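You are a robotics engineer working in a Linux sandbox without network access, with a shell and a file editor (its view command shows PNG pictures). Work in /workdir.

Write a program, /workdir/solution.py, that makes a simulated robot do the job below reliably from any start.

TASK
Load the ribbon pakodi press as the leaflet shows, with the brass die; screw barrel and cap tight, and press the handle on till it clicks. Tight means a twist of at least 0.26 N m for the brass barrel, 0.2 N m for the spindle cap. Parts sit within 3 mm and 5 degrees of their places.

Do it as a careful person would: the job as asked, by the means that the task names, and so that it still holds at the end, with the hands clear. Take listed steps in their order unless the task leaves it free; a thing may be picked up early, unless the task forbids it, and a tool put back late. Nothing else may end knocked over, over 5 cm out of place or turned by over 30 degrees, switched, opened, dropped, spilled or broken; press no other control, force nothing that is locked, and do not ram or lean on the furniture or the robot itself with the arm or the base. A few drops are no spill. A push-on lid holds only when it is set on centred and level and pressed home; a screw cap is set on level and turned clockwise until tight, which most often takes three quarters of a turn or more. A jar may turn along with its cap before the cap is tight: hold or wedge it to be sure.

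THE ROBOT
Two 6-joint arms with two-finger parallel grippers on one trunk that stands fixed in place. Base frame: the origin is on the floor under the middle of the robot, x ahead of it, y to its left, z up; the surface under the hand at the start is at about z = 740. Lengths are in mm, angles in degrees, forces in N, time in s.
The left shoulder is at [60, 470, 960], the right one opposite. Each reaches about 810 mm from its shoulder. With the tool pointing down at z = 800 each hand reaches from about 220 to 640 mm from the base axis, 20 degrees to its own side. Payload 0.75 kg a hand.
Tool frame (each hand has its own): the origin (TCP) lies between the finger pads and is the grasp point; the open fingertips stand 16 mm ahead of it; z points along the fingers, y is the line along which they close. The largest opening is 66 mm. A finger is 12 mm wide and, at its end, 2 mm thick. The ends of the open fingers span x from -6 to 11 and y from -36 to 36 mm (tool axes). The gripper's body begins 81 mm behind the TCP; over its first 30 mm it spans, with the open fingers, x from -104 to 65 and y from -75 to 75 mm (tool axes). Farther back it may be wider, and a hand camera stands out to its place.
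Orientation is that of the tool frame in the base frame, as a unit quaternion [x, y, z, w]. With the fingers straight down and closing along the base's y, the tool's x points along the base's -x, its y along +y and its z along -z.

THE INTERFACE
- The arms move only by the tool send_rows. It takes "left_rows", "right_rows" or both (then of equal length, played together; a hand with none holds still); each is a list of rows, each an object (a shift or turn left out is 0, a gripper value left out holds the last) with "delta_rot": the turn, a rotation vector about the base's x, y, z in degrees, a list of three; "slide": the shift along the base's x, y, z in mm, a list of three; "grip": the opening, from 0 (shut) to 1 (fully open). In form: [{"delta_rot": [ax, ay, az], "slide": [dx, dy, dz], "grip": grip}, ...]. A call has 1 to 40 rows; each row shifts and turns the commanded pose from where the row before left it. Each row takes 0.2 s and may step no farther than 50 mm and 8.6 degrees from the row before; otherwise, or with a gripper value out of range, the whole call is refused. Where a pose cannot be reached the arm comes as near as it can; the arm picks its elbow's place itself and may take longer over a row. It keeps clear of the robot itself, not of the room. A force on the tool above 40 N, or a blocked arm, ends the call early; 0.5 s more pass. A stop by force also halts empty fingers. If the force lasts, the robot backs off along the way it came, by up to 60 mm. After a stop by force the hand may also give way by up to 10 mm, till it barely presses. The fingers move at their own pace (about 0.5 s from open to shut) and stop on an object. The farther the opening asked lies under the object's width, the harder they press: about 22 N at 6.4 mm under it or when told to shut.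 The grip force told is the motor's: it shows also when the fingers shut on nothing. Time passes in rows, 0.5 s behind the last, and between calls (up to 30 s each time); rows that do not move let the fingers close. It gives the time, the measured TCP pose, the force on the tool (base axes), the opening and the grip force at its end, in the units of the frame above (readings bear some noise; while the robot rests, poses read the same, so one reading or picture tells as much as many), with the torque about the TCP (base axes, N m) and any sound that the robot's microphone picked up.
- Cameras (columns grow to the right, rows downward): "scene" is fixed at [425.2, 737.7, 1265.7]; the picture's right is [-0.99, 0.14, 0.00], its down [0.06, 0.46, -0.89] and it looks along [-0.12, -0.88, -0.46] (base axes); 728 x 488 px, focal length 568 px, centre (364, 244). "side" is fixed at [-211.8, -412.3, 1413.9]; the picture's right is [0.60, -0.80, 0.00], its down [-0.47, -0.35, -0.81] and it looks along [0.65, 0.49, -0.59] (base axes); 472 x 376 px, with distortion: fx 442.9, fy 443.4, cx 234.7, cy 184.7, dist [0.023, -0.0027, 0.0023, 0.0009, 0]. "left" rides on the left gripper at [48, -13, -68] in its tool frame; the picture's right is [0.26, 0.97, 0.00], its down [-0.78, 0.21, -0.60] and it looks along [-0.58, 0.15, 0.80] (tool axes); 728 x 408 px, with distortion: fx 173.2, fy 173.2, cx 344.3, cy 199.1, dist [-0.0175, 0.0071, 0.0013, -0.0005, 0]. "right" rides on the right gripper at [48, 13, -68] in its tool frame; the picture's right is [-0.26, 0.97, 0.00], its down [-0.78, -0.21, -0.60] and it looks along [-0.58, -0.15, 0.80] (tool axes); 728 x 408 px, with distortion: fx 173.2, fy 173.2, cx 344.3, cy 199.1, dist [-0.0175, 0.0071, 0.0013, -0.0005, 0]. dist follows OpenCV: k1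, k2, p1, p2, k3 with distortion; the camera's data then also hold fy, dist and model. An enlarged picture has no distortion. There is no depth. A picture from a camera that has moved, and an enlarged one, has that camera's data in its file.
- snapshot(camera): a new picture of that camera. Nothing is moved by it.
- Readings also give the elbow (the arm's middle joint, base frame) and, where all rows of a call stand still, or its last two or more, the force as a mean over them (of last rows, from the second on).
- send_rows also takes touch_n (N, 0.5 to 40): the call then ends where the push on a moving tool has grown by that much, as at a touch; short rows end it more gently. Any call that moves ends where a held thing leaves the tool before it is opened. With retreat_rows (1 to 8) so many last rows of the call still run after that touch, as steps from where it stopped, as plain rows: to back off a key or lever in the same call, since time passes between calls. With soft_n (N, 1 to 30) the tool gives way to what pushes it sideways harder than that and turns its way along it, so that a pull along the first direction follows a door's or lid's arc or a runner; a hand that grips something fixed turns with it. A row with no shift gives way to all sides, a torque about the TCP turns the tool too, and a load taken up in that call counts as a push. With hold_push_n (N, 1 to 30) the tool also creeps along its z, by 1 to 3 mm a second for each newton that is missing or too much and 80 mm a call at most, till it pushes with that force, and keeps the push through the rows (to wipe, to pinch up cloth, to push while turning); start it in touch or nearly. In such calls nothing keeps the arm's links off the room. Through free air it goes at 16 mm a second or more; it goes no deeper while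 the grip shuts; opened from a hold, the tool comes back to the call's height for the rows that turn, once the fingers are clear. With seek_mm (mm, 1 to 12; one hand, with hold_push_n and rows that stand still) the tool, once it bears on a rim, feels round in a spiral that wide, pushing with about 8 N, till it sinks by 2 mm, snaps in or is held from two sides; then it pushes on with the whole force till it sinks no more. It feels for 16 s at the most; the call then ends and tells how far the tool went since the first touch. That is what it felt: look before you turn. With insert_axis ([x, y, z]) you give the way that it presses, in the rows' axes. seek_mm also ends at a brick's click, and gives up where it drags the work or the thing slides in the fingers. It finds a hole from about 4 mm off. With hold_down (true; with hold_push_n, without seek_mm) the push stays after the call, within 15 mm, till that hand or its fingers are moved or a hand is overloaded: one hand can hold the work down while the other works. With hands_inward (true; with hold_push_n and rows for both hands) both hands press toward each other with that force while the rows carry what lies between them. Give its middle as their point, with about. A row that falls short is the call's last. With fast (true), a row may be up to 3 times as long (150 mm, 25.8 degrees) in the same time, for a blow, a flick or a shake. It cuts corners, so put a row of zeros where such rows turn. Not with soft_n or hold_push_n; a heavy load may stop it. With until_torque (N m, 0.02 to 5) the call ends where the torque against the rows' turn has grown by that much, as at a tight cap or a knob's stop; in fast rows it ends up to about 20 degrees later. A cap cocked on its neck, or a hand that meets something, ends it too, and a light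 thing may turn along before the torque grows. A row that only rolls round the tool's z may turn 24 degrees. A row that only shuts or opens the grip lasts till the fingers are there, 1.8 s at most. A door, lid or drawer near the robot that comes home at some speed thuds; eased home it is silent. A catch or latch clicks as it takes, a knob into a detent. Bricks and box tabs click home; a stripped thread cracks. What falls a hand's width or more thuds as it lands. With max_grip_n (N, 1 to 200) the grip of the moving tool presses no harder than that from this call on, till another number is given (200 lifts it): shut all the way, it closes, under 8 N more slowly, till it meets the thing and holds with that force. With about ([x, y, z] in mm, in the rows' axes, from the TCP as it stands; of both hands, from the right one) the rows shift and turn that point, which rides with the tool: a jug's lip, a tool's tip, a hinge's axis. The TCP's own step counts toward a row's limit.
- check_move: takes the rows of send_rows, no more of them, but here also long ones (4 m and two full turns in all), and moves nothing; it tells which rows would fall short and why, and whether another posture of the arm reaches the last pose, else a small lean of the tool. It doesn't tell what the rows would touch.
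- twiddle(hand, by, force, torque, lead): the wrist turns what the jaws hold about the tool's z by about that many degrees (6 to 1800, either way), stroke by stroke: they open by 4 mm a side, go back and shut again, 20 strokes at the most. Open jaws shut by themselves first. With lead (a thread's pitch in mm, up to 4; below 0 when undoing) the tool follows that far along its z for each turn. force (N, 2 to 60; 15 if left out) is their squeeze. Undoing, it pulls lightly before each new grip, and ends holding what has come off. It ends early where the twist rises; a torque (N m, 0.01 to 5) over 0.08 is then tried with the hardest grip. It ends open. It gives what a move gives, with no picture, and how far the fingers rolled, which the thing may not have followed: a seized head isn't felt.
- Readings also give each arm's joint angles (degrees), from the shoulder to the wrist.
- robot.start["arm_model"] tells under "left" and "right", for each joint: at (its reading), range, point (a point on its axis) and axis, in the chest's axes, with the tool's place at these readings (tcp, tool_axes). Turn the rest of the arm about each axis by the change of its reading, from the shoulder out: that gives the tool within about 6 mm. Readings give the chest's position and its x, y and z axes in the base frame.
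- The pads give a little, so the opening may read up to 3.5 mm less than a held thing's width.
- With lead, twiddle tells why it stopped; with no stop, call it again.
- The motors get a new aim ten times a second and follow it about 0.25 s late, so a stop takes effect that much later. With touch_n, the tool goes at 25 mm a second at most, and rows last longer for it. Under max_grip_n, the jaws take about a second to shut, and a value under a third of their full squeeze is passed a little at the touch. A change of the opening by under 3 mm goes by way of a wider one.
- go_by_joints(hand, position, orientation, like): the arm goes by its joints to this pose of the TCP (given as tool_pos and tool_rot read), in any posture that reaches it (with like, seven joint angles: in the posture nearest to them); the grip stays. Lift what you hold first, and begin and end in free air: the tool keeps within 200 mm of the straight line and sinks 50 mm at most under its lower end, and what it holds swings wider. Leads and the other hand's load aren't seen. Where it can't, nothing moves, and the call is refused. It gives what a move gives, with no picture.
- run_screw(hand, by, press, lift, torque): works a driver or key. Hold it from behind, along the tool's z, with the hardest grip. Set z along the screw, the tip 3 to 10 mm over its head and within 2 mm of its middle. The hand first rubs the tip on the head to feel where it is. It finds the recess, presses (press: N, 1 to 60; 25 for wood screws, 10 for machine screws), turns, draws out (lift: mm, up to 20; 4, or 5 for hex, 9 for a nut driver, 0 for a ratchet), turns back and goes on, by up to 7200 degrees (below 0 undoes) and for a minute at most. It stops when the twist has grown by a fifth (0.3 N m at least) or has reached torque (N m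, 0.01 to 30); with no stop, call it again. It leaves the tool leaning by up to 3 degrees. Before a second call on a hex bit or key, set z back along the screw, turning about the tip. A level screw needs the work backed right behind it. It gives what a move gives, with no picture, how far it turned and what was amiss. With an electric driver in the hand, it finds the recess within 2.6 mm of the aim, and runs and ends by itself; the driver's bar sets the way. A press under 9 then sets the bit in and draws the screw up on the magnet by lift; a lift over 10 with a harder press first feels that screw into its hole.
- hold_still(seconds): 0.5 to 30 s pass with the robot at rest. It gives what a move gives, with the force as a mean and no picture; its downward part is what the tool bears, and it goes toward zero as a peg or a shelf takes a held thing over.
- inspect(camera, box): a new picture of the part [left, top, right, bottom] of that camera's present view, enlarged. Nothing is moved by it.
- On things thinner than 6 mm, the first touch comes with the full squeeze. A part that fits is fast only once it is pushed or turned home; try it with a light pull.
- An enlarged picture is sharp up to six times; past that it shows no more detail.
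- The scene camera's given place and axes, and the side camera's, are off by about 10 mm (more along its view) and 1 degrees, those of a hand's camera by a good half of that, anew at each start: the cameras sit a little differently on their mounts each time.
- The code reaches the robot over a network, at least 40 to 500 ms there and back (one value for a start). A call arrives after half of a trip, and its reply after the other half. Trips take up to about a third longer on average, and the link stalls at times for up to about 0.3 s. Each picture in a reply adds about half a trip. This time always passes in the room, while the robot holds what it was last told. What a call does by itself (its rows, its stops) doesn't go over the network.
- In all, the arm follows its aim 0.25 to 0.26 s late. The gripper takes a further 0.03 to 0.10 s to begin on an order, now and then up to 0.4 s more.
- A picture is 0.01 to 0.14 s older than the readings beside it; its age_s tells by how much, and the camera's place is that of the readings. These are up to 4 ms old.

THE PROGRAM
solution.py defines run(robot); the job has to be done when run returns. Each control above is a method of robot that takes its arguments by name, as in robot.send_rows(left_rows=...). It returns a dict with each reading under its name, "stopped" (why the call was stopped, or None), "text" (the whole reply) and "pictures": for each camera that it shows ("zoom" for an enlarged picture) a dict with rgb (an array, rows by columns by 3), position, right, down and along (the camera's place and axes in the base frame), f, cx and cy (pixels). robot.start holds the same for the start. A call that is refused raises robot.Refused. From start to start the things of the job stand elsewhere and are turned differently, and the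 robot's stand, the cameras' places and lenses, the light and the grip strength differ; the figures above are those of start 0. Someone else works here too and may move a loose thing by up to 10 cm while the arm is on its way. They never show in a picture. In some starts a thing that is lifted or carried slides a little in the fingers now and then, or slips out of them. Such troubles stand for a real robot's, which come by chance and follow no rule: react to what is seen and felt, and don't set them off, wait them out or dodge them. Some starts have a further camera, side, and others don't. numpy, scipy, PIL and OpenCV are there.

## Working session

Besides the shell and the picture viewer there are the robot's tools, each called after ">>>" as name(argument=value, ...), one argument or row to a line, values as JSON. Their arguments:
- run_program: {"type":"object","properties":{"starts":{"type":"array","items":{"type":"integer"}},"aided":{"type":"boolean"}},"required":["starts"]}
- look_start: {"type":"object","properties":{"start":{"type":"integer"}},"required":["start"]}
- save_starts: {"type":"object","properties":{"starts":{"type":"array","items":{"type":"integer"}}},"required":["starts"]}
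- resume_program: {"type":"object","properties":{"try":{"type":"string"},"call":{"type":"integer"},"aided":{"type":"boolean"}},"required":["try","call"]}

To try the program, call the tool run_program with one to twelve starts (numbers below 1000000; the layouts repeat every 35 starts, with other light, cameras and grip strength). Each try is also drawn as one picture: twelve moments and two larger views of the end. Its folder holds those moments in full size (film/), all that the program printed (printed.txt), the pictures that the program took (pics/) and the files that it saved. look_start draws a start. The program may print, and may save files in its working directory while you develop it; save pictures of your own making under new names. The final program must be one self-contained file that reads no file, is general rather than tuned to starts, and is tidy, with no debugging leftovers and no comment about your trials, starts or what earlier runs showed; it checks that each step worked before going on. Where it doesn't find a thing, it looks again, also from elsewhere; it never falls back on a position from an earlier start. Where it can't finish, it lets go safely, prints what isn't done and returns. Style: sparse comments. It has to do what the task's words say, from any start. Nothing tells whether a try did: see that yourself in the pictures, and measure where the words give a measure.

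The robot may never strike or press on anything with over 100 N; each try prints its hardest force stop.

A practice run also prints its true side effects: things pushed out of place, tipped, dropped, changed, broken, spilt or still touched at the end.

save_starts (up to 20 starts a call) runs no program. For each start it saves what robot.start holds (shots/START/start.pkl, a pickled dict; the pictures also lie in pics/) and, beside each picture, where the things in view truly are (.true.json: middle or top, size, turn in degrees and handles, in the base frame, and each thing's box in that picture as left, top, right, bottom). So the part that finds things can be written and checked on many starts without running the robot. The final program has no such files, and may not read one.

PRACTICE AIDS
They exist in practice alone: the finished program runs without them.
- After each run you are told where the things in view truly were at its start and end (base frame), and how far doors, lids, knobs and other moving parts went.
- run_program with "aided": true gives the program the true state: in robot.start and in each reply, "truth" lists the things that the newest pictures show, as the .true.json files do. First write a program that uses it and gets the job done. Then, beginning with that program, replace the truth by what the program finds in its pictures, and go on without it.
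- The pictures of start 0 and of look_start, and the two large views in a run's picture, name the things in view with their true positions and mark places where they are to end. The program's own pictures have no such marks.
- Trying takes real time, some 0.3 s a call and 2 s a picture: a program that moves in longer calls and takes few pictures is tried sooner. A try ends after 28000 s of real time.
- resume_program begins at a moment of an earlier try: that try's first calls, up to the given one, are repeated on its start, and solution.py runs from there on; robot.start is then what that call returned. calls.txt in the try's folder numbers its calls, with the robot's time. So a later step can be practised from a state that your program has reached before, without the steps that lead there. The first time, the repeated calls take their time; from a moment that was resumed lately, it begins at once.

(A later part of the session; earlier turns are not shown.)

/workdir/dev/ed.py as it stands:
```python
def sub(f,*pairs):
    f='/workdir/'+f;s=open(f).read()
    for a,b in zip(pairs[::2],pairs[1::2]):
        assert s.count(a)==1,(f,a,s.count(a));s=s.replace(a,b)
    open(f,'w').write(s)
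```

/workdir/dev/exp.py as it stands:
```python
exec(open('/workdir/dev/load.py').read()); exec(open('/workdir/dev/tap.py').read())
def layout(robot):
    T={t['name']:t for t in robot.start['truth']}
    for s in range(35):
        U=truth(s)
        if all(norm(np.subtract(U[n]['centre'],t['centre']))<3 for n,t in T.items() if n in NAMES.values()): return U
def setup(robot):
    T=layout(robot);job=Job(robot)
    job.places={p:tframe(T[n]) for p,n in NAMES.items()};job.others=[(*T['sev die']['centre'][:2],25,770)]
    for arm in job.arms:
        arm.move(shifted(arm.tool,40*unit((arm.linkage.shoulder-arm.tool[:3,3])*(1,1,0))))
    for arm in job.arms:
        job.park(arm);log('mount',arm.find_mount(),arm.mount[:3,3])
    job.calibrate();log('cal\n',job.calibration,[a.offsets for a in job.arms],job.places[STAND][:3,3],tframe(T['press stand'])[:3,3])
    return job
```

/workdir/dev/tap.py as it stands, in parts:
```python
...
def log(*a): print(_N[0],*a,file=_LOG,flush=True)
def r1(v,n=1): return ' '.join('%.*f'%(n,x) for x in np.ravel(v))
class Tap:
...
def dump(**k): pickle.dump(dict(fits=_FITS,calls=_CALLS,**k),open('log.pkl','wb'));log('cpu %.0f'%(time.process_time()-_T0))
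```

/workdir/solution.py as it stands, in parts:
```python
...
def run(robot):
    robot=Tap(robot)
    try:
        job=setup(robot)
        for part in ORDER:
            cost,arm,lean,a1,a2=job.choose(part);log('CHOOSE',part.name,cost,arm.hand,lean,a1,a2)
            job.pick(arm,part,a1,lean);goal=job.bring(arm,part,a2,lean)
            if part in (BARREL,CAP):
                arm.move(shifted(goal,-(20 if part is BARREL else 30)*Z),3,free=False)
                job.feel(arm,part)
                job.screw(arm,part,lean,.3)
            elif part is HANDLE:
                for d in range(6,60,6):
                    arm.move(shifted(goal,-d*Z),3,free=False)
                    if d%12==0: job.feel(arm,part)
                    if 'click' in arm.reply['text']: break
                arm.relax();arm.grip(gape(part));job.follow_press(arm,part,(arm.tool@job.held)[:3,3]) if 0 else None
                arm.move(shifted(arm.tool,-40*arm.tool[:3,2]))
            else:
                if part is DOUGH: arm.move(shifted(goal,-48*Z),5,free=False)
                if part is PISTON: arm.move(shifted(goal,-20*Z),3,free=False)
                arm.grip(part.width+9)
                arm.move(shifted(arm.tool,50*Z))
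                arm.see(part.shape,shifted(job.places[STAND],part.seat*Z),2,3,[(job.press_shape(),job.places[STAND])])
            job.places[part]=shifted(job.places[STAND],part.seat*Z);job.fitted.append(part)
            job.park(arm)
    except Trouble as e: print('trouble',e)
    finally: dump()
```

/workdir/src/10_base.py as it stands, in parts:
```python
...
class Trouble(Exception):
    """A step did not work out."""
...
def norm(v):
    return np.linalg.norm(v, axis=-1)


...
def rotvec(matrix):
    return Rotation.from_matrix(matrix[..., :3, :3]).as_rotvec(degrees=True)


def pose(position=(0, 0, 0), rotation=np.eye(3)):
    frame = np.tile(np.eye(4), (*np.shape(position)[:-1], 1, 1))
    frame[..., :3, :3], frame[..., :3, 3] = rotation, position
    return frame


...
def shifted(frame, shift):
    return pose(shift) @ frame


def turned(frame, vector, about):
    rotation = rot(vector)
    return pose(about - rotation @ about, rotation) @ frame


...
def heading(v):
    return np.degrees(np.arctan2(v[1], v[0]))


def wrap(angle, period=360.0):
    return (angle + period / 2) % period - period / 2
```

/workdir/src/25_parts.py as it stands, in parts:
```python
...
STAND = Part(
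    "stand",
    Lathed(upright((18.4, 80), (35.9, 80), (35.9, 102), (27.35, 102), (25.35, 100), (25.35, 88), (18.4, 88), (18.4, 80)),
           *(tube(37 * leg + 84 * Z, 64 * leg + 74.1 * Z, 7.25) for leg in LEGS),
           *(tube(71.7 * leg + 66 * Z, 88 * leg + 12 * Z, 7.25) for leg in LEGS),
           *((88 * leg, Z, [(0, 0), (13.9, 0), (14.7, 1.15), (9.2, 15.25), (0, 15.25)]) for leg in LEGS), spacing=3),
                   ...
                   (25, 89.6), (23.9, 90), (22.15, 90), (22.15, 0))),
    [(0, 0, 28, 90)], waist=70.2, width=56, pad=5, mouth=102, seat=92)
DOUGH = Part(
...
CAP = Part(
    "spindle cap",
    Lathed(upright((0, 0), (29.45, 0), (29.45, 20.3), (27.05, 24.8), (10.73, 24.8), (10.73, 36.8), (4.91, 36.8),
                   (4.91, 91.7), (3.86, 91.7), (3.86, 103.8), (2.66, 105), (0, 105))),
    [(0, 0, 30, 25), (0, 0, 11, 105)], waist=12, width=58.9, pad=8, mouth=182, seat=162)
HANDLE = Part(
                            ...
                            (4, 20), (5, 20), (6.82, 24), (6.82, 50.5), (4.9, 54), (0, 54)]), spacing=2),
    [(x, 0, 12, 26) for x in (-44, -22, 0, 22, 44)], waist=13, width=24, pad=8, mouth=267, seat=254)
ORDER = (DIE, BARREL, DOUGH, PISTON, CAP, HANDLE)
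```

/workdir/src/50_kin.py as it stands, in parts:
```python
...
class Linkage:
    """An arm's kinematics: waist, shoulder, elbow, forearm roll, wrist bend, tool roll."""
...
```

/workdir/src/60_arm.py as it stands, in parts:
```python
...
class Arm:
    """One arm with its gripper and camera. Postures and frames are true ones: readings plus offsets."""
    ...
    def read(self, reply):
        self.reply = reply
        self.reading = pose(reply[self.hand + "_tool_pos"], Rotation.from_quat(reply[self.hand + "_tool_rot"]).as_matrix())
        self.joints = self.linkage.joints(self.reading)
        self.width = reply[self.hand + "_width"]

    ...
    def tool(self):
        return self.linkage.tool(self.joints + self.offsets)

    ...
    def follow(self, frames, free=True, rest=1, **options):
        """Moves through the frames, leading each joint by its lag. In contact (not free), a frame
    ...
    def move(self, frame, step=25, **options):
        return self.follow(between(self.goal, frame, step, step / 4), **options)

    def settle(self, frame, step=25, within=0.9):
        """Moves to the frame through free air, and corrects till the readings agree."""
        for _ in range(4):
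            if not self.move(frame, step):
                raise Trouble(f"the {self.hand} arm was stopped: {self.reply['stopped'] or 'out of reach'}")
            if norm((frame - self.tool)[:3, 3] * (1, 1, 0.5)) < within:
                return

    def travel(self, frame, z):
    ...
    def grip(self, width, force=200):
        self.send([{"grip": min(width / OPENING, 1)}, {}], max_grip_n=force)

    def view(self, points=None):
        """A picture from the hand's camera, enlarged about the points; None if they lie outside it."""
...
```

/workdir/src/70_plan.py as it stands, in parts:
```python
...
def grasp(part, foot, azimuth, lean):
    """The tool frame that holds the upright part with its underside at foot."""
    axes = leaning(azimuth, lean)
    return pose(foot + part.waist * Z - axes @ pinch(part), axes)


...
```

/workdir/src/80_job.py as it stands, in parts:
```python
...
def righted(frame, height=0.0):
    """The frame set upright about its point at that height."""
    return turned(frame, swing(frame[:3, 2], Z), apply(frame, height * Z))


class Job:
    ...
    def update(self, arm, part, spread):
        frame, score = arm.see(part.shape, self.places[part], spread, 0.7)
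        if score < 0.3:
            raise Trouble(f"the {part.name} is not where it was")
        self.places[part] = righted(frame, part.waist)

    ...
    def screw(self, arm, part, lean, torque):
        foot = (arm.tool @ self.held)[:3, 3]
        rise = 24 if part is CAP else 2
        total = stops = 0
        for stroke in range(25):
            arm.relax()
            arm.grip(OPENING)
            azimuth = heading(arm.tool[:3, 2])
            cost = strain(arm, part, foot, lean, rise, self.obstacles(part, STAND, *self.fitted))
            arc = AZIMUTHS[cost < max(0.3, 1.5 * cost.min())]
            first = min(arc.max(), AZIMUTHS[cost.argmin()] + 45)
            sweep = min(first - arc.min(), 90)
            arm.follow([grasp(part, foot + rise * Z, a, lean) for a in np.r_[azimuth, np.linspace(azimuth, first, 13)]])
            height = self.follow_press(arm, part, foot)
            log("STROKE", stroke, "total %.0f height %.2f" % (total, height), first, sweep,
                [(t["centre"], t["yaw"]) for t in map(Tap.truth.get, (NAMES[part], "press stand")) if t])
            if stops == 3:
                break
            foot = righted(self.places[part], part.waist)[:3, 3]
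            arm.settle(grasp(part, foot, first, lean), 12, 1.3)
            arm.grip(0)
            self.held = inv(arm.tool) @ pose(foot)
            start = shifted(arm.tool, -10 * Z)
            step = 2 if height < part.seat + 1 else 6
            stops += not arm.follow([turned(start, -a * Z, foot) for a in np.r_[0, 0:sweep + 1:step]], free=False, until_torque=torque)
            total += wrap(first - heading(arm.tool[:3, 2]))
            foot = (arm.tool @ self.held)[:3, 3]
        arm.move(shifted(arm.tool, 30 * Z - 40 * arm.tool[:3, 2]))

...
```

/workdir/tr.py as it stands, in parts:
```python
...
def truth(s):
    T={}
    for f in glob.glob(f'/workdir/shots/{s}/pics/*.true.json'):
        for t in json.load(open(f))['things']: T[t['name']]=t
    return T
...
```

```bash
cd /workdir && python3 - <<'E'
import sys; sys.path.insert(0,'dev')
from ed import sub
sub('src/25_parts.py','width=56, pad=5','width=56, pad=9.5','width=58.9, pad=8','width=58.9, pad=10','width=24, pad=8','width=24, pad=10')
s=open('src/80_job.py').read()
a=s.index('            if stops == 3:');b=s.index('        arm.move(shifted(arm.tool, 30 * Z - 40')
s=s[:a]+'''            if stops == 2:
                break
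            foot = righted(self.places[part], part.waist)[:3, 3]
            arm.settle(grasp(part, foot, first, lean), 12, 1.5)
            arm.grip(0)
            self.held = inv(arm.tool) @ pose(foot)
            start = shifted(arm.tool, -4 * Z)
            fine = total + sweep > 1060 or stops
            peak = 0
            for a in np.arange(0, sweep + 1, 4 if fine else 15 if part is CAP else sweep)[1:]:
                now = wrap(heading(start[:3, 2]) - heading(arm.goal[:3, 2]))
                arm.follow([turned(start, -b * Z, foot) for b in np.linspace(now, a, int((a - now) / 6) + 2)], free=False, rest=0)
                twist = arm.reply[arm.hand + "_moment"][2]
                peak += twist > 0.33
                if fine or peak:
                    arm.view()
                    log("FINE", part.name, "%.0f" % (total + wrap(first - heading(arm.tool[:3, 2]))), twist, arm.width, r1(arm.reply[arm.hand + "_wrist_force"], 0), r1((arm.tool - arm.goal)[:3, 3]),
                        [t["yaw"] for t in map(Tap.truth.get, ("spindle cap", "brass barrel", "press stand")) if t])
                if peak > (5 if fine else 1):
                    break
            stops += peak > 0
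            total += wrap(first - heading(arm.tool[:3, 2]))
            foot[:2] = (arm.tool @ self.held)[:2, 3]
'''+s[b:]
s=s.replace('rise = 24 if part is CAP else 2','rise = 24 if part is CAP else 0')
open('src/80_job.py','w').write(s)
sub('src/60_arm.py','''        for _ in range(4):
            if not self.move(frame, step):
                raise Trouble(f"the {self.hand} arm was stopped: {self.reply['stopped'] or 'out of reach'}")
            if norm((frame - self.tool)[:3, 3] * (1, 1, 0.5)) < within:
                return
''','''        for _ in range(4):
            if norm((frame - self.tool)[:3, 3] * (1, 1, 0.5)) < within and norm(rotvec(frame @ inv(self.goal))) < 0.5:
                return
            if not self.move(frame, step):
                raise Trouble(f"the {self.hand} arm was stopped: {self.reply['stopped'] or 'out of reach'}")
''')
open('dev/tap.py','a').write('''
def ckpt(job):
    r=job.robot
    for o in (job,*job.arms): o.robot=None
    st={k:v for k,v in job.__dict__.items() if k not in('arms','places','fitted')}
    pickle.dump((st,[a.__dict__|{'linkage':None} for a in job.arms],{p.name:F for p,F in job.places.items()},[p.name for p in job.fitted]),open('state_%d.pkl'%_N[0],'wb'))
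    for o in (job,*job.arms): o.robot=r
def restore(robot,f):
    st,arms,places,fitted=pickle.load(open(f,'rb'));job=Job.__new__(Job);job.__dict__.update(st);job.robot=robot;job.arms=[]
    _N[0]=int(f.split('_')[-1][:-4]);P={p.name:p for p in (STAND,*ORDER)}
    for d in arms:
        a=Arm.__new__(Arm);a.__dict__.update(d);a.robot=robot;a.linkage=Linkage(start(0),a.hand);job.arms.append(a)
    job.places={P[n]:F for n,F in places.items()};job.fitted=[P[n] for n in fitted]
    return job
''')
sub('solution.py',"            cost,arm,lean,a1,a2=","            ckpt(job);cost,arm,lean,a1,a2=")
E
```

```text
(no output)
```

>>> run_program(
  starts=[0,17],
  aided=true,
)

```text
start 0: the program ran to its end; ended at 463 s after 371 calls; force stops 0; side effects: press dough broken; press piston is still touched; picture: runs/011_start0/film.png
truly, at the start (base frame, mm): press stand middle [456.0, -56.0, 791.0], turned 86.0 degrees; slotted die middle [317.0, 261.0, 768.0], turned -101.0 degrees; dough roll middle [265.0, 46.0, 773.0], turned 101.0 degrees; brass piston middle [302.0, -153.0, 753.0], turned -23.0 degrees; brass barrel middle [499.0, 125.0, 785.0], turned 45.0 degrees; spindle cap middle [500.0, -205.0, 792.0], turned 3.0 degrees; cross handle middle [380.0, -299.0, 753.0], turned 170.0 degrees; sev die middle [300.0, 177.0, 768.0], turned -101.0 degrees; die rest middle [309.0, 219.0, 753.0], turned -101.0 degrees; steel saucer middle [470.0, 260.0, 746.0], turned -90.0 degrees
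truly, at the end (base frame, mm): press stand middle [459.0, -43.0, 791.0], turned 73.0 degrees; slotted die middle [480.0, -48.0, 830.0], turned -69.0 degrees; dough roll middle [497.0, -46.0, 934.0], turned -47.0 degrees; brass piston middle [480.0, -47.0, 955.0], turned -141.0 degrees; brass barrel middle [480.0, -50.0, 877.0], turned 78.0 degrees; spindle cap middle [500.0, -205.0, 792.0], turned 3.0 degrees; cross handle middle [380.0, -299.0, 753.0], turned 170.0 degrees; leaflet middle [711.0, -145.0, 873.0], turned -105.0 degrees; sev die middle [300.0, 177.0, 768.0], turned -101.0 degrees; steel saucer middle [470.0, 260.0, 746.0], turned -90.0 degrees; die rest middle [309.0, 219.0, 753.0], turned -101.0 degrees
trouble the piston is not in the hand

start 17: the program ran to its end; ended at 365 s after 274 calls; force stops 0; side effects: press dough is still touched; picture: runs/011_start17/film.png
truly, at the start (base frame, mm): press stand middle [351.0, -32.0, 791.0], turned 47.0 degrees; slotted die middle [356.0, 286.0, 768.0], turned -87.0 degrees; dough roll middle [636.0, 316.0, 773.0], turned -3.0 degrees; brass piston middle [515.0, -55.0, 753.0], turned 24.0 degrees; brass barrel middle [537.0, 33.0, 785.0], turned -22.0 degrees; spindle cap middle [448.0, -275.0, 792.0], turned 157.0 degrees; cross handle middle [374.0, -237.0, 753.0], turned -95.0 degrees; sev die middle [360.0, 200.0, 768.0], turned -87.0 degrees; die rest middle [358.0, 243.0, 753.0], turned -87.0 degrees; steel saucer middle [520.0, 310.0, 746.0], turned -90.0 degrees
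truly, at the end (base frame, mm): press stand middle [360.0, -19.0, 791.0], turned 42.0 degrees; slotted die middle [374.0, -34.0, 830.0], turned -87.0 degrees; dough roll middle [636.0, 316.0, 773.0], turned -3.0 degrees; brass piston middle [515.0, -55.0, 753.0], turned 24.0 degrees; brass barrel middle [374.0, -35.0, 877.0], turned 9.0 degrees; spindle cap middle [448.0, -275.0, 792.0], turned 157.0 degrees; cross handle middle [374.0, -237.0, 753.0], turned -95.0 degrees; steel saucer middle [520.0, 310.0, 746.0], turned -90.0 degrees; die rest middle [358.0, 243.0, 753.0], turned -87.0 degrees; sev die middle [360.0, 200.0, 768.0], turned -87.0 degrees; leaflet middle [738.0, 14.0, 873.0], turned -85.0 degrees; empty tin middle [660.0, 710.0, 763.0], turned -90.0 degrees
trouble the fingers missed the dough roll
```

```bash
cd /workdir && wc -l src/*.py dev/*.py solution.py && cat src/10_base.py src/20_shape.py src/25_parts.py
```

```text
   79 src/10_base.py
   93 src/20_shape.py
   68 src/25_parts.py
   71 src/30_view.py
   76 src/40_fit.py
   50 src/50_kin.py
  155 src/60_arm.py
   59 src/70_plan.py
  191 src/80_job.py
   15 dev/ba.py
    5 dev/ed.py
   20 dev/err.py
   15 dev/exp.py
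   29 dev/fing.py
   40 dev/fing2.py
   23 dev/fric.py
   28 dev/lay.py
   45 dev/lib0.py
   20 dev/load.py
   19 dev/plan_test.py
   82 dev/shapefit.py
   59 dev/tap.py
   20 dev/track.py
   29 solution.py
 1291 total
"""Loads the ribbon pakodi press: die, barrel, dough, piston, spindle cap, handle.

The parts are found by fitting their known shapes to the hand cameras' pictures, and every
grasp and insertion is steered by such fits. Lengths are in mm, angles in degrees.
"""
from dataclasses import dataclass

import cv2
import numpy as np
from scipy.optimize import least_squares
from scipy.spatial import ConvexHull
from scipy.spatial.transform import Rotation

X, Y, Z = np.eye(3)
HANDS = ("left", "right")
OPENING = 66.0
TABLE = 740.0


class Trouble(Exception):
    """A step did not work out."""


# ---------------------------------------------------------------- geometry

def norm(v):
    return np.linalg.norm(v, axis=-1)


def unit(v):
    v = np.asarray(v, float)
    return v / np.maximum(norm(v), 1e-9)[..., None]


def rot(vector):
    return Rotation.from_rotvec(vector, degrees=True).as_matrix()


def rotvec(matrix):
    return Rotation.from_matrix(matrix[..., :3, :3]).as_rotvec(degrees=True)


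def pose(position=(0, 0, 0), rotation=np.eye(3)):
    frame = np.tile(np.eye(4), (*np.shape(position)[:-1], 1, 1))
    frame[..., :3, :3], frame[..., :3, 3] = rotation, position
    return frame


def inv(frame):
    return np.linalg.inv(frame)


def apply(frame, points):
    return points @ frame[:3, :3].T + frame[:3, 3]


def shifted(frame, shift):
    return pose(shift) @ frame


def turned(frame, vector, about):
    rotation = rot(vector)
    return pose(about - rotation @ about, rotation) @ frame


def swing(a, b):
    """The shortest turn that takes direction a to direction b."""
    cross = np.cross(a, b)
    return unit(cross) * np.degrees(np.arctan2(norm(cross), np.dot(a, b)))


def heading(v):
    return np.degrees(np.arctan2(v[1], v[0]))


def wrap(angle, period=360.0):
    return (angle + period / 2) % period - period / 2


# ---------------------------------------------------------------- shapes

class Lathed:
    """A solid of turned pieces, each (origin, axis, profile of (radius, height) points)."""

    def __init__(self, *pieces, spacing=2.5):
        self.given, self.pieces = pieces, []
        points, tangents = [], []
        for origin, axis, profile, *smooth in pieces:
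            frame = pose(origin, rot(swing(Z, unit(axis))))
            profile = np.array(profile, float)
            self.pieces.append((frame, profile))
            for r, z in () if smooth else np.unique(profile[profile[:, 0] > 0], axis=0):
                a = np.linspace(0, 2 * np.pi, 4 * int(1.6 * r / spacing + 3), endpoint=False)
                points.append(apply(frame, np.c_[r * np.cos(a), r * np.sin(a), z + 0 * a]))
                tangents.append(np.c_[-np.sin(a), np.cos(a), 0 * a] @ frame[:3, :3].T)
        self.spacing = spacing
        self.points, self.tangents = np.vstack(points), np.vstack(tangents)

    def edges(self, eye):
        """Points and directions of the creases and outlines that show from eye."""
        points, tangents = [self.points], [self.tangents]
        for frame, profile in self.pieces:
            e = (eye - frame[:3, 3]) @ frame[:3, :3]
            for (r0, z0), (r1, z1) in zip(profile, profile[1:]):
                count = int(abs(z1 - z0) / self.spacing * 1.5)
                if count < 1:
                    continue
                cosine = (r0 + (r1 - r0) * (e[2] - z0) / (z1 - z0)) / max(norm(e[:2]), 1e-6)
                for side in (-1, 1) if abs(cosine) < 1 else ():
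                    a = np.arctan2(e[1], e[0]) + side * np.arccos(cosine)
                    ends = apply(frame, np.array([[r * np.cos(a), r * np.sin(a), z] for r, z in ((r0, z0), (r1, z1))]))
                    points.append(ends[0] + np.outer((np.arange(count) + 0.5) / count, ends[1] - ends[0]))
                    tangents.append(np.tile(unit(ends[1] - ends[0]), (count, 1)))
        points, tangents = np.vstack(points), np.vstack(tangents)
        shown = ~self.hides(eye, points)
        return points[shown], tangents[shown]

    def hides(self, eye, points):
        """Which of the points lie behind this solid, seen from eye."""
        hidden = np.zeros(len(points), bool)
        last = 1 - 0.3 / norm(points - eye)[:, None]
        for frame, profile in self.pieces:
            e = (eye - frame[:3, 3]) @ frame[:3, :3]
            d = (points - eye) @ frame[:3, :3]
            (r0, z0), (dr, dz) = profile[:-1].T, np.diff(profile, axis=0).T
            dz = np.where(dz == 0, 1e-3, dz)
            r_eye, r_rate = r0 + dr / dz * (e[2] - z0), dr / dz * d[:, 2:]
            a = (d[:, :2] ** 2).sum(1)[:, None] - r_rate ** 2
            b = (d[:, :2] @ e[:2])[:, None] - r_eye * r_rate
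            square = b * b - a * (e[:2] @ e[:2] - r_eye ** 2)
            root = np.sqrt(np.abs(square))
            for t in ((-b - root) / (a + 1e-12), (-b + root) / (a + 1e-12)):
                along = (e[2] + t * d[:, 2:] - z0) / dz
                hidden |= ((square > 0) & (t > 0) & (t < last) & (along >= 0) & (along <= 1)).any(1)
        return hidden


class Hull:
    """A convex solid."""

    def __init__(self, corners):
        self.planes = ConvexHull(corners).equations

    def hides(self, eye, points):
        rate = (points - eye) @ self.planes[:, :3].T
        t = -(self.planes @ np.r_[eye, 1]) / (rate + 1e-12)
        return np.where(rate < 0, t, 0).max(1, initial=0) < np.where(rate > 0, t, 1).min(1, initial=1)


class Fingers:
    """The two fingers at an opening, in the tool frame: the edges that the hand's camera sees."""

    def __init__(self, width):
        lines, self.hulls, self.width = [], [], width
        for side in (1, -1):
            inner = np.array([8.5, side * width / 2, 16])
            outer, far = inner + 2 * side * Y, inner - 9.9 * X
            up_outer, up_inner, up_far = np.array([[0.199, 0.438, -1], [0.196, 0.099, -1], [-0.36, 0.099, -1]]) * (1, side, 1)
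            lines += [(outer, outer + 40 * up_outer, 36), (outer, inner, 3), (inner, far, 14),
                      (far, far + 50 * up_far, 40), (inner + 24 * up_inner, inner + 50 * up_inner, 16)]
            corners = [outer, inner, far, outer + 70 * up_outer, inner + 70 * up_inner, far + 70 * up_far]
            self.hulls.append(Hull([c + 0.6 * d for c in corners for d in (X, -X, Y, -Y, Z)]))
        self.points = np.vstack([a + np.outer((np.arange(n) + 0.5) / n, b - a) for a, b, n in lines])
        self.tangents = np.vstack([np.tile(unit(b - a), (n, 1)) for a, b, n in lines])

    def edges(self, eye):
        return self.points, self.tangents

    def hides(self, eye, points):
        return np.any([hull.hides(eye, points) for hull in self.hulls], 0)


# ---------------------------------------------------------------- the press

@dataclass(eq=False)
class Part:
    """A part's frame has its origin in the middle of its underside."""
    name: str
    shape: Lathed
    bulk: list            # upright cylinders (x, y, radius, top) that hold it
    waist: float = 0      # height at which it is gripped
    width: float = 0      # its width there
    pad: float = 0        # how far ahead of the TCP the fingers meet it
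    squeeze: float = 200  # grip force limit, N
    mouth: float = 0      # height over the stand's feet of the rim or tip that it goes onto
    seat: float = 0       # height over the stand's feet of its underside when it is home

    @property
    def height(self):
        return self.shape.points[:, 2].max()


def upright(*profile):
    return (0, 0, 0), Z, profile


def tube(a, b, radius):
    return a, b - a, [(0, 0), (radius, 0), (radius, norm(b - a)), (0, norm(b - a))], "smooth"


LEGS = [rot(Z * angle) @ X for angle in (0, 120, 240)]
STAND = Part(
    "stand",
    Lathed(upright((18.4, 80), (35.9, 80), (35.9, 102), (27.35, 102), (25.35, 100), (25.35, 88), (18.4, 88), (18.4, 80)),
           *(tube(37 * leg + 84 * Z, 64 * leg + 74.1 * Z, 7.25) for leg in LEGS),
           *(tube(71.7 * leg + 66 * Z, 88 * leg + 12 * Z, 7.25) for leg in LEGS),
           *((88 * leg, Z, [(0, 0), (13.9, 0), (14.7, 1.15), (9.2, 15.25), (0, 15.25)]) for leg in LEGS), spacing=3),
    [(0, 0, 36, 102)] + [(*(out * leg[:2]), radius, top) for leg in LEGS
                         for out, radius, top in ((46, 10, 90), (64, 12, 82), (76, 12, 60), (88, 15, 25))])
DIE = Part(
    "brass die",
    Lathed(upright((0, 0), (24, 0), (24.5, 0.5), (24.5, 3.3), (23.95, 4), (0, 4)), spacing=2),
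    [(0, 0, 25, 4), (0, 0, 55, -12)], waist=2, width=49, pad=11.5, mouth=102, seat=88)
BARREL = Part(
    "barrel",
    Lathed(upright((22.15, 0), (24, 0), (25, 1), (25, 10.7), (25, 67.6), (28, 67.6), (28, 72.8), (25, 72.8),
                   (25, 89.6), (23.9, 90), (22.15, 90), (22.15, 0))),
    [(0, 0, 28, 90)], waist=70.2, width=56, pad=9.5, mouth=102, seat=92)
DOUGH = Part(
    "dough roll",
    Lathed(upright((0, 0), (14.8, 0), (18.8, 4), (18.8, 62), (14.8, 66), (0, 66))),
    [(0, 0, 19, 66)], waist=56, width=37.6, pad=10, squeeze=4, mouth=182, seat=92)
PISTON = Part(
    "piston",
    Lathed(upright((0, 0), (20.5, 0), (21.5, 1), (21.5, 7), (20.5, 8), (7, 8), (7, 25), (6, 26), (0, 26)), spacing=2),
    [(0, 0, 22, 26)], waist=19.5, width=14, pad=10, mouth=182, seat=158)
CAP = Part(
    "spindle cap",
    Lathed(upright((0, 0), (29.45, 0), (29.45, 20.3), (27.05, 24.8), (10.73, 24.8), (10.73, 36.8), (4.91, 36.8),
                   (4.91, 91.7), (3.86, 91.7), (3.86, 103.8), (2.66, 105), (0, 105))),
    [(0, 0, 30, 25), (0, 0, 11, 105)], waist=12, width=58.9, pad=10, mouth=182, seat=162)
HANDLE = Part(
    "handle",
    Lathed(upright((0, 0), (12, 0), (12, 24), (10, 26), (0, 26)),
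           ((0, 0, 19), X, [(0, -54), (4.9, -54), (6.82, -50.5), (6.82, -24), (5, -20), (4, -20),
                            (4, 20), (5, 20), (6.82, 24), (6.82, 50.5), (4.9, 54), (0, 54)]), spacing=2),
    [(x, 0, 12, 26) for x in (-44, -22, 0, 22, 44)], waist=13, width=24, pad=10, mouth=267, seat=254)
ORDER = (DIE, BARREL, DOUGH, PISTON, CAP, HANDLE)
```

```bash
cd /workdir && cat src/30_view.py src/40_fit.py src/50_kin.py
```

```text
# ---------------------------------------------------------------- pictures

class View:
    """A picture, with its camera's frame (x right, y down, z ahead)."""

    def __init__(self, picture, frame):
        self.rgb, self.frame = np.asarray(picture["rgb"]), frame
        self.eye = frame[:3, 3]
        self.f = np.array([picture["f"], picture.get("fy", picture["f"])])
        self.centre = np.array([picture["cx"], picture["cy"]]) - 0.5
        self.dist = picture.get("dist")
        self.size = np.array(self.rgb.shape[1::-1])
        self.levels = {}

    def project(self, points):
        c = (points - self.eye) @ self.frame[:3, :3]
        xy = c[..., :2] / np.maximum(c[..., 2:], 1.0)
        if self.dist is not None:
            k1, k2, p1, p2, k3 = self.dist
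            x, y = np.moveaxis(np.clip(xy, -4, 4), -1, 0)
            r2 = x * x + y * y
            gain = 1 + r2 * (k1 + r2 * (k2 + r2 * k3))
            xy = np.stack([x * gain + 2 * p1 * x * y + p2 * (r2 + 2 * x * x),
                           y * gain + 2 * p2 * x * y + p1 * (r2 + 2 * y * y)], -1)
        return xy * self.f + self.centre

    def inside(self, pixels, margin=3):
        return ((pixels > margin) & (pixels < self.size - 1 - margin)).all(-1)

    def level(self, step):
        """The smoothed picture at 1/step of its size, its slopes, and the grain of these."""
        if step not in self.levels:
            image = self.rgb.astype(np.float32)
            if step > 1:
                image = cv2.resize(image, None, fx=1 / step, fy=1 / step, interpolation=cv2.INTER_AREA)
            image = cv2.GaussianBlur(image, (0, 0), 0.8)
            gx, gy = (cv2.Sobel(image, -1, i, 1 - i, scale=1 / 8) for i in (1, 0))
            self.levels[step] = image, gx, gy, np.median(norm(gx[::4, ::4]))
        return self.levels[step]

    def crossings(self, pixels, normals, reach, step=1, keep=6):
        """Offsets and weights of the picture's edges along each normal."""
        image, gx, gy, grain = self.level(step)
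        s = np.arange(-reach - 1, reach + 2)
        at = ((pixels[:, None] + 0.5) / step - 0.5 + s[:, None] * normals[:, None]).astype(np.float32)
        light, gx, gy = (cv2.remap(m, at, None, cv2.INTER_LINEAR, borderMode=cv2.BORDER_REPLICATE)
                         for m in (image, gx, gy))
        nx, ny = normals.T.astype(np.float32)[:, :, None, None]
        across, along = norm(gx * nx + gy * ny), norm(gy * nx - gx * ny)[:, 1:-1]
        before, peak, after = across[:, :-2], across[:, 1:-1], across[:, 2:]
        clear = np.maximum(peak - 2.0 * along - grain, 0) / (0.4 + grain + 0.012 * light[:, 1:-1].mean(-1))
        weight = np.where((peak > before) & (peak >= after), clear / (1 + clear), 0)
        offset = s[1:-1] + np.clip(0.5 * (after - before) / np.maximum(2 * peak - before - after, 1e-6), -0.5, 0.5)
        best = np.argsort(-weight, axis=1)[:, :keep]
        return step * np.take_along_axis(offset, best, 1), np.take_along_axis(weight, best, 1)


def outline(view, shape, frame, screens=()):
    """The shape's edge points that show in the view: their places, pixels and normals."""
    points, tangents = shape.edges(apply(inv(frame), view.eye))
    points, tangents = apply(frame, points), tangents @ frame[:3, :3].T
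    shown = view.inside(view.project(points))
    for screen, place in screens:
        back = inv(place)
        shown[shown] = ~screen.hides(apply(back, view.eye), apply(back, points[shown]))
    points, tangents = points[shown], tangents[shown]
    pixels = view.project(points)
    run = unit(view.project(points + 0.05 * tangents) - pixels)
    return points, pixels, run[:, ::-1] * (-1, 1)


def edge_maps(view, step):
    """For eight directions, how clearly an edge runs that way near each pixel."""
    image, gx, gy, grain = view.level(step)
    xx, yy, xy = (gx * gx).sum(-1), (gy * gy).sum(-1), (gx * gy).sum(-1)
    clear = np.maximum(np.sqrt(xx + yy) - 2 * grain, 0) / (2 + grain + 0.05 * image.mean(-1))
    angle = np.arctan2(2 * xy, xx - yy)
    return [cv2.blur(cv2.dilate(clear / (1 + clear) * np.maximum(np.cos(angle - k * np.pi / 4), 0) ** 4, None), (3, 3))
            for k in range(8)]


def direction_bins(normals):
    return np.round(np.arctan2(normals[..., 1], normals[..., 0]) * 8 / np.pi).astype(int) % 8


def rough_places(view, shape, guess, spread, screens, count=3):
    """The shifts of the guess, within about 2.5 spreads, where its outline matches best."""
    step, found = 4 if view.dist is None else 2, []
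    maps = np.array(edge_maps(view, step))
    points = outline(view, shape, guess)[0]
    if len(points) < 20:
        return []
    ray = points.mean(0) - view.eye
    depth = max(ray @ view.frame[:3, 2], 20)
    reach = int(np.clip(2.5 * spread * view.f[0] / depth / step, 2, 60))
    maps = np.pad(maps, ((0, 0), (reach, reach + 1), (reach, reach + 1)), constant_values=0.15)
    span = min(2 * spread / norm(ray), 0.25)
    for scale in 1 + np.linspace(-span, span, 2 * int(span / 0.05) + 3):
        frame = shifted(guess, (scale - 1) * ray)
        _, pixels, normals = outline(view, shape, frame, screens)
        if len(pixels) < 20:
            continue
        thin = slice(None, None, len(pixels) // 200 + 1)
        votes = np.mean([maps[k, v:v + 2 * reach + 1, u:u + 2 * reach + 1]
                         for (u, v), k in zip((pixels[thin] / step).astype(int), direction_bins(normals[thin]))], 0)
        for _ in range(2):
            v, u = np.unravel_index(votes.argmax(), votes.shape)
            shift = view.frame[:3, :2] @ (np.array([u, v]) - reach) * step * scale * depth / view.f[0]
            found.append((votes[v, u], shifted(frame, shift)))
            votes[max(v - 4, 0):v + 5, max(u - 4, 0):u + 5] = 0
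    return [frame for _, frame in sorted(found, key=lambda pair: -pair[0])[:count]]


def refine(view, shape, frame, guess, spread, tilt, screens, widths):
    """Pulls the shape's edges onto the picture's; gives the frame and the share that matches."""
    stiffness = np.r_[spread * np.ones(3), tilt * np.ones(3)] ** -2
    score = 0.0
    for width in widths:
        points, pixels, normals = outline(view, shape, frame, screens)
        if len(points) < 20:
            return frame, 0.0
        step = 2 if width >= 3 else 1
        offsets, weights = view.crossings(pixels, normals, int(3.5 * width / step) + 2, step)
        middle = points.mean(0)
        motions = [*np.eye(3), *(np.cross(axis, points - middle) * np.pi / 180 for axis in np.eye(3))]
        slopes = np.array([((view.project(points + 0.01 * m) - pixels) * normals).sum(1) / 0.01 for m in motions]).T
        away = np.r_[middle - apply(guess @ inv(frame), middle), rotvec(frame @ inv(guess))]
        change = np.zeros(6)
        for sigma in np.geomspace(width, 0.6 * width, 8):
            belief = weights * np.exp(-0.5 * ((offsets - (slopes @ change)[:, None]) / sigma) ** 2)
            score = belief.max(1).sum() / (len(points) + 10)
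            belief *= 0.15 / sigma ** 2 / (0.3 + belief.sum(1, keepdims=True))
            change = np.linalg.solve((slopes.T * belief.sum(1)) @ slopes + np.diag(stiffness),
                                     slopes.T @ (belief * offsets).sum(1) - stiffness * away)
        frame = shifted(turned(frame, change[3:], middle), change[:3])
    return frame, score


def fit(view, shape, guess, spread, tilt, screens=()):
    """The frame near the guess (to about spread mm and tilt degrees) that suits the view best."""
    tries = [refine(view, shape, guess, guess, spread, tilt, screens, (8, 4, 2.5))]
    tries += [refine(view, shape, start, guess, spread, tilt, screens, (5, 3, 2.5))
              for start in rough_places(view, shape, guess, spread, screens)]
    frame = max(tries, key=lambda pair: pair[1])[0]
    return refine(view, shape, frame, guess, spread, tilt, screens, (2.5, 2, 1.6))


# ---------------------------------------------------------------- arms

class Linkage:
    """An arm's kinematics: waist, shoulder, elbow, forearm roll, wrist bend, tool roll."""

    AXES = (Z, Y, Y, Z, Y, Z)

    def __init__(self, start, hand):
        model = start["arm_model"][hand]
        shoulder, elbow, wrist = np.array(model["point"])[[1, 3, 5]]
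        self.shoulder = shoulder + start["chest position"]
        self.upper, self.fore, self.hand = norm(elbow - shoulder), norm(wrist - elbow), norm(model["tcp"] - wrist)

    def frames(self, joints):
        frames = [pose(self.shoulder)]
        turns = rot(np.array(self.AXES) * joints[:, None])
        for turn, length in zip(turns, (0, self.upper, self.fore, 0, 0, self.hand)):
            frames.append(frames[-1] @ pose(turn[:, 2] * length, turn))
        return frames

    def tool(self, joints):
        return self.frames(joints)[-1]

    def jacobian(self, joints, point=None):
        """Shift of the point (the TCP by default) and turn of the tool for a degree of each joint."""
        frames = self.frames(joints)
        point = frames[-1][:3, 3] if point is None else point
        axes = np.array([f[:3, :3] @ a for f, a in zip(frames, self.AXES)])
        arms = point - np.array([f[:3, 3] for f in frames[:-1]])
        return np.c_[np.radians(np.cross(axes, arms)), axes].T

    def joints(self, tool):
        """The elbow-up posture for one tool frame or many; out of reach, the elbow reads 0."""
        x, y, z = np.moveaxis(tool[..., :3, 3] - self.hand * tool[..., :3, 2] - self.shoulder, -1, 0)
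        cosine = (x * x + y * y + z * z - self.upper ** 2 - self.fore ** 2) / (2 * self.upper * self.fore)
        waist, elbow = np.arctan2(y, x), np.arccos(np.clip(cosine, -1, 1))
        shoulder = np.arctan2(np.hypot(x, y), z) - np.arctan2(self.fore * np.sin(elbow),
                                                              self.upper + self.fore * np.cos(elbow))
        forearm = Rotation.from_euler("ZY", np.stack([waist, shoulder + elbow], -1).reshape(-1, 2))
        m = forearm.inv().as_matrix().reshape(*x.shape, 3, 3) @ tool[..., :3, :3]
        return np.degrees(np.stack([waist, shoulder, elbow, np.arctan2(m[..., 1, 2], m[..., 0, 2]),
                                    np.arccos(np.clip(m[..., 2, 2], -1, 1)),
                                    np.arctan2(m[..., 2, 1], -m[..., 2, 0])], -1))


def leaning(azimuth, lean):
    """Tool axes that point down and lean toward the azimuth, with the camera underneath."""
    return rot(np.multiply.outer(azimuth, Z)) @ rot(Y * (180 - lean))
```

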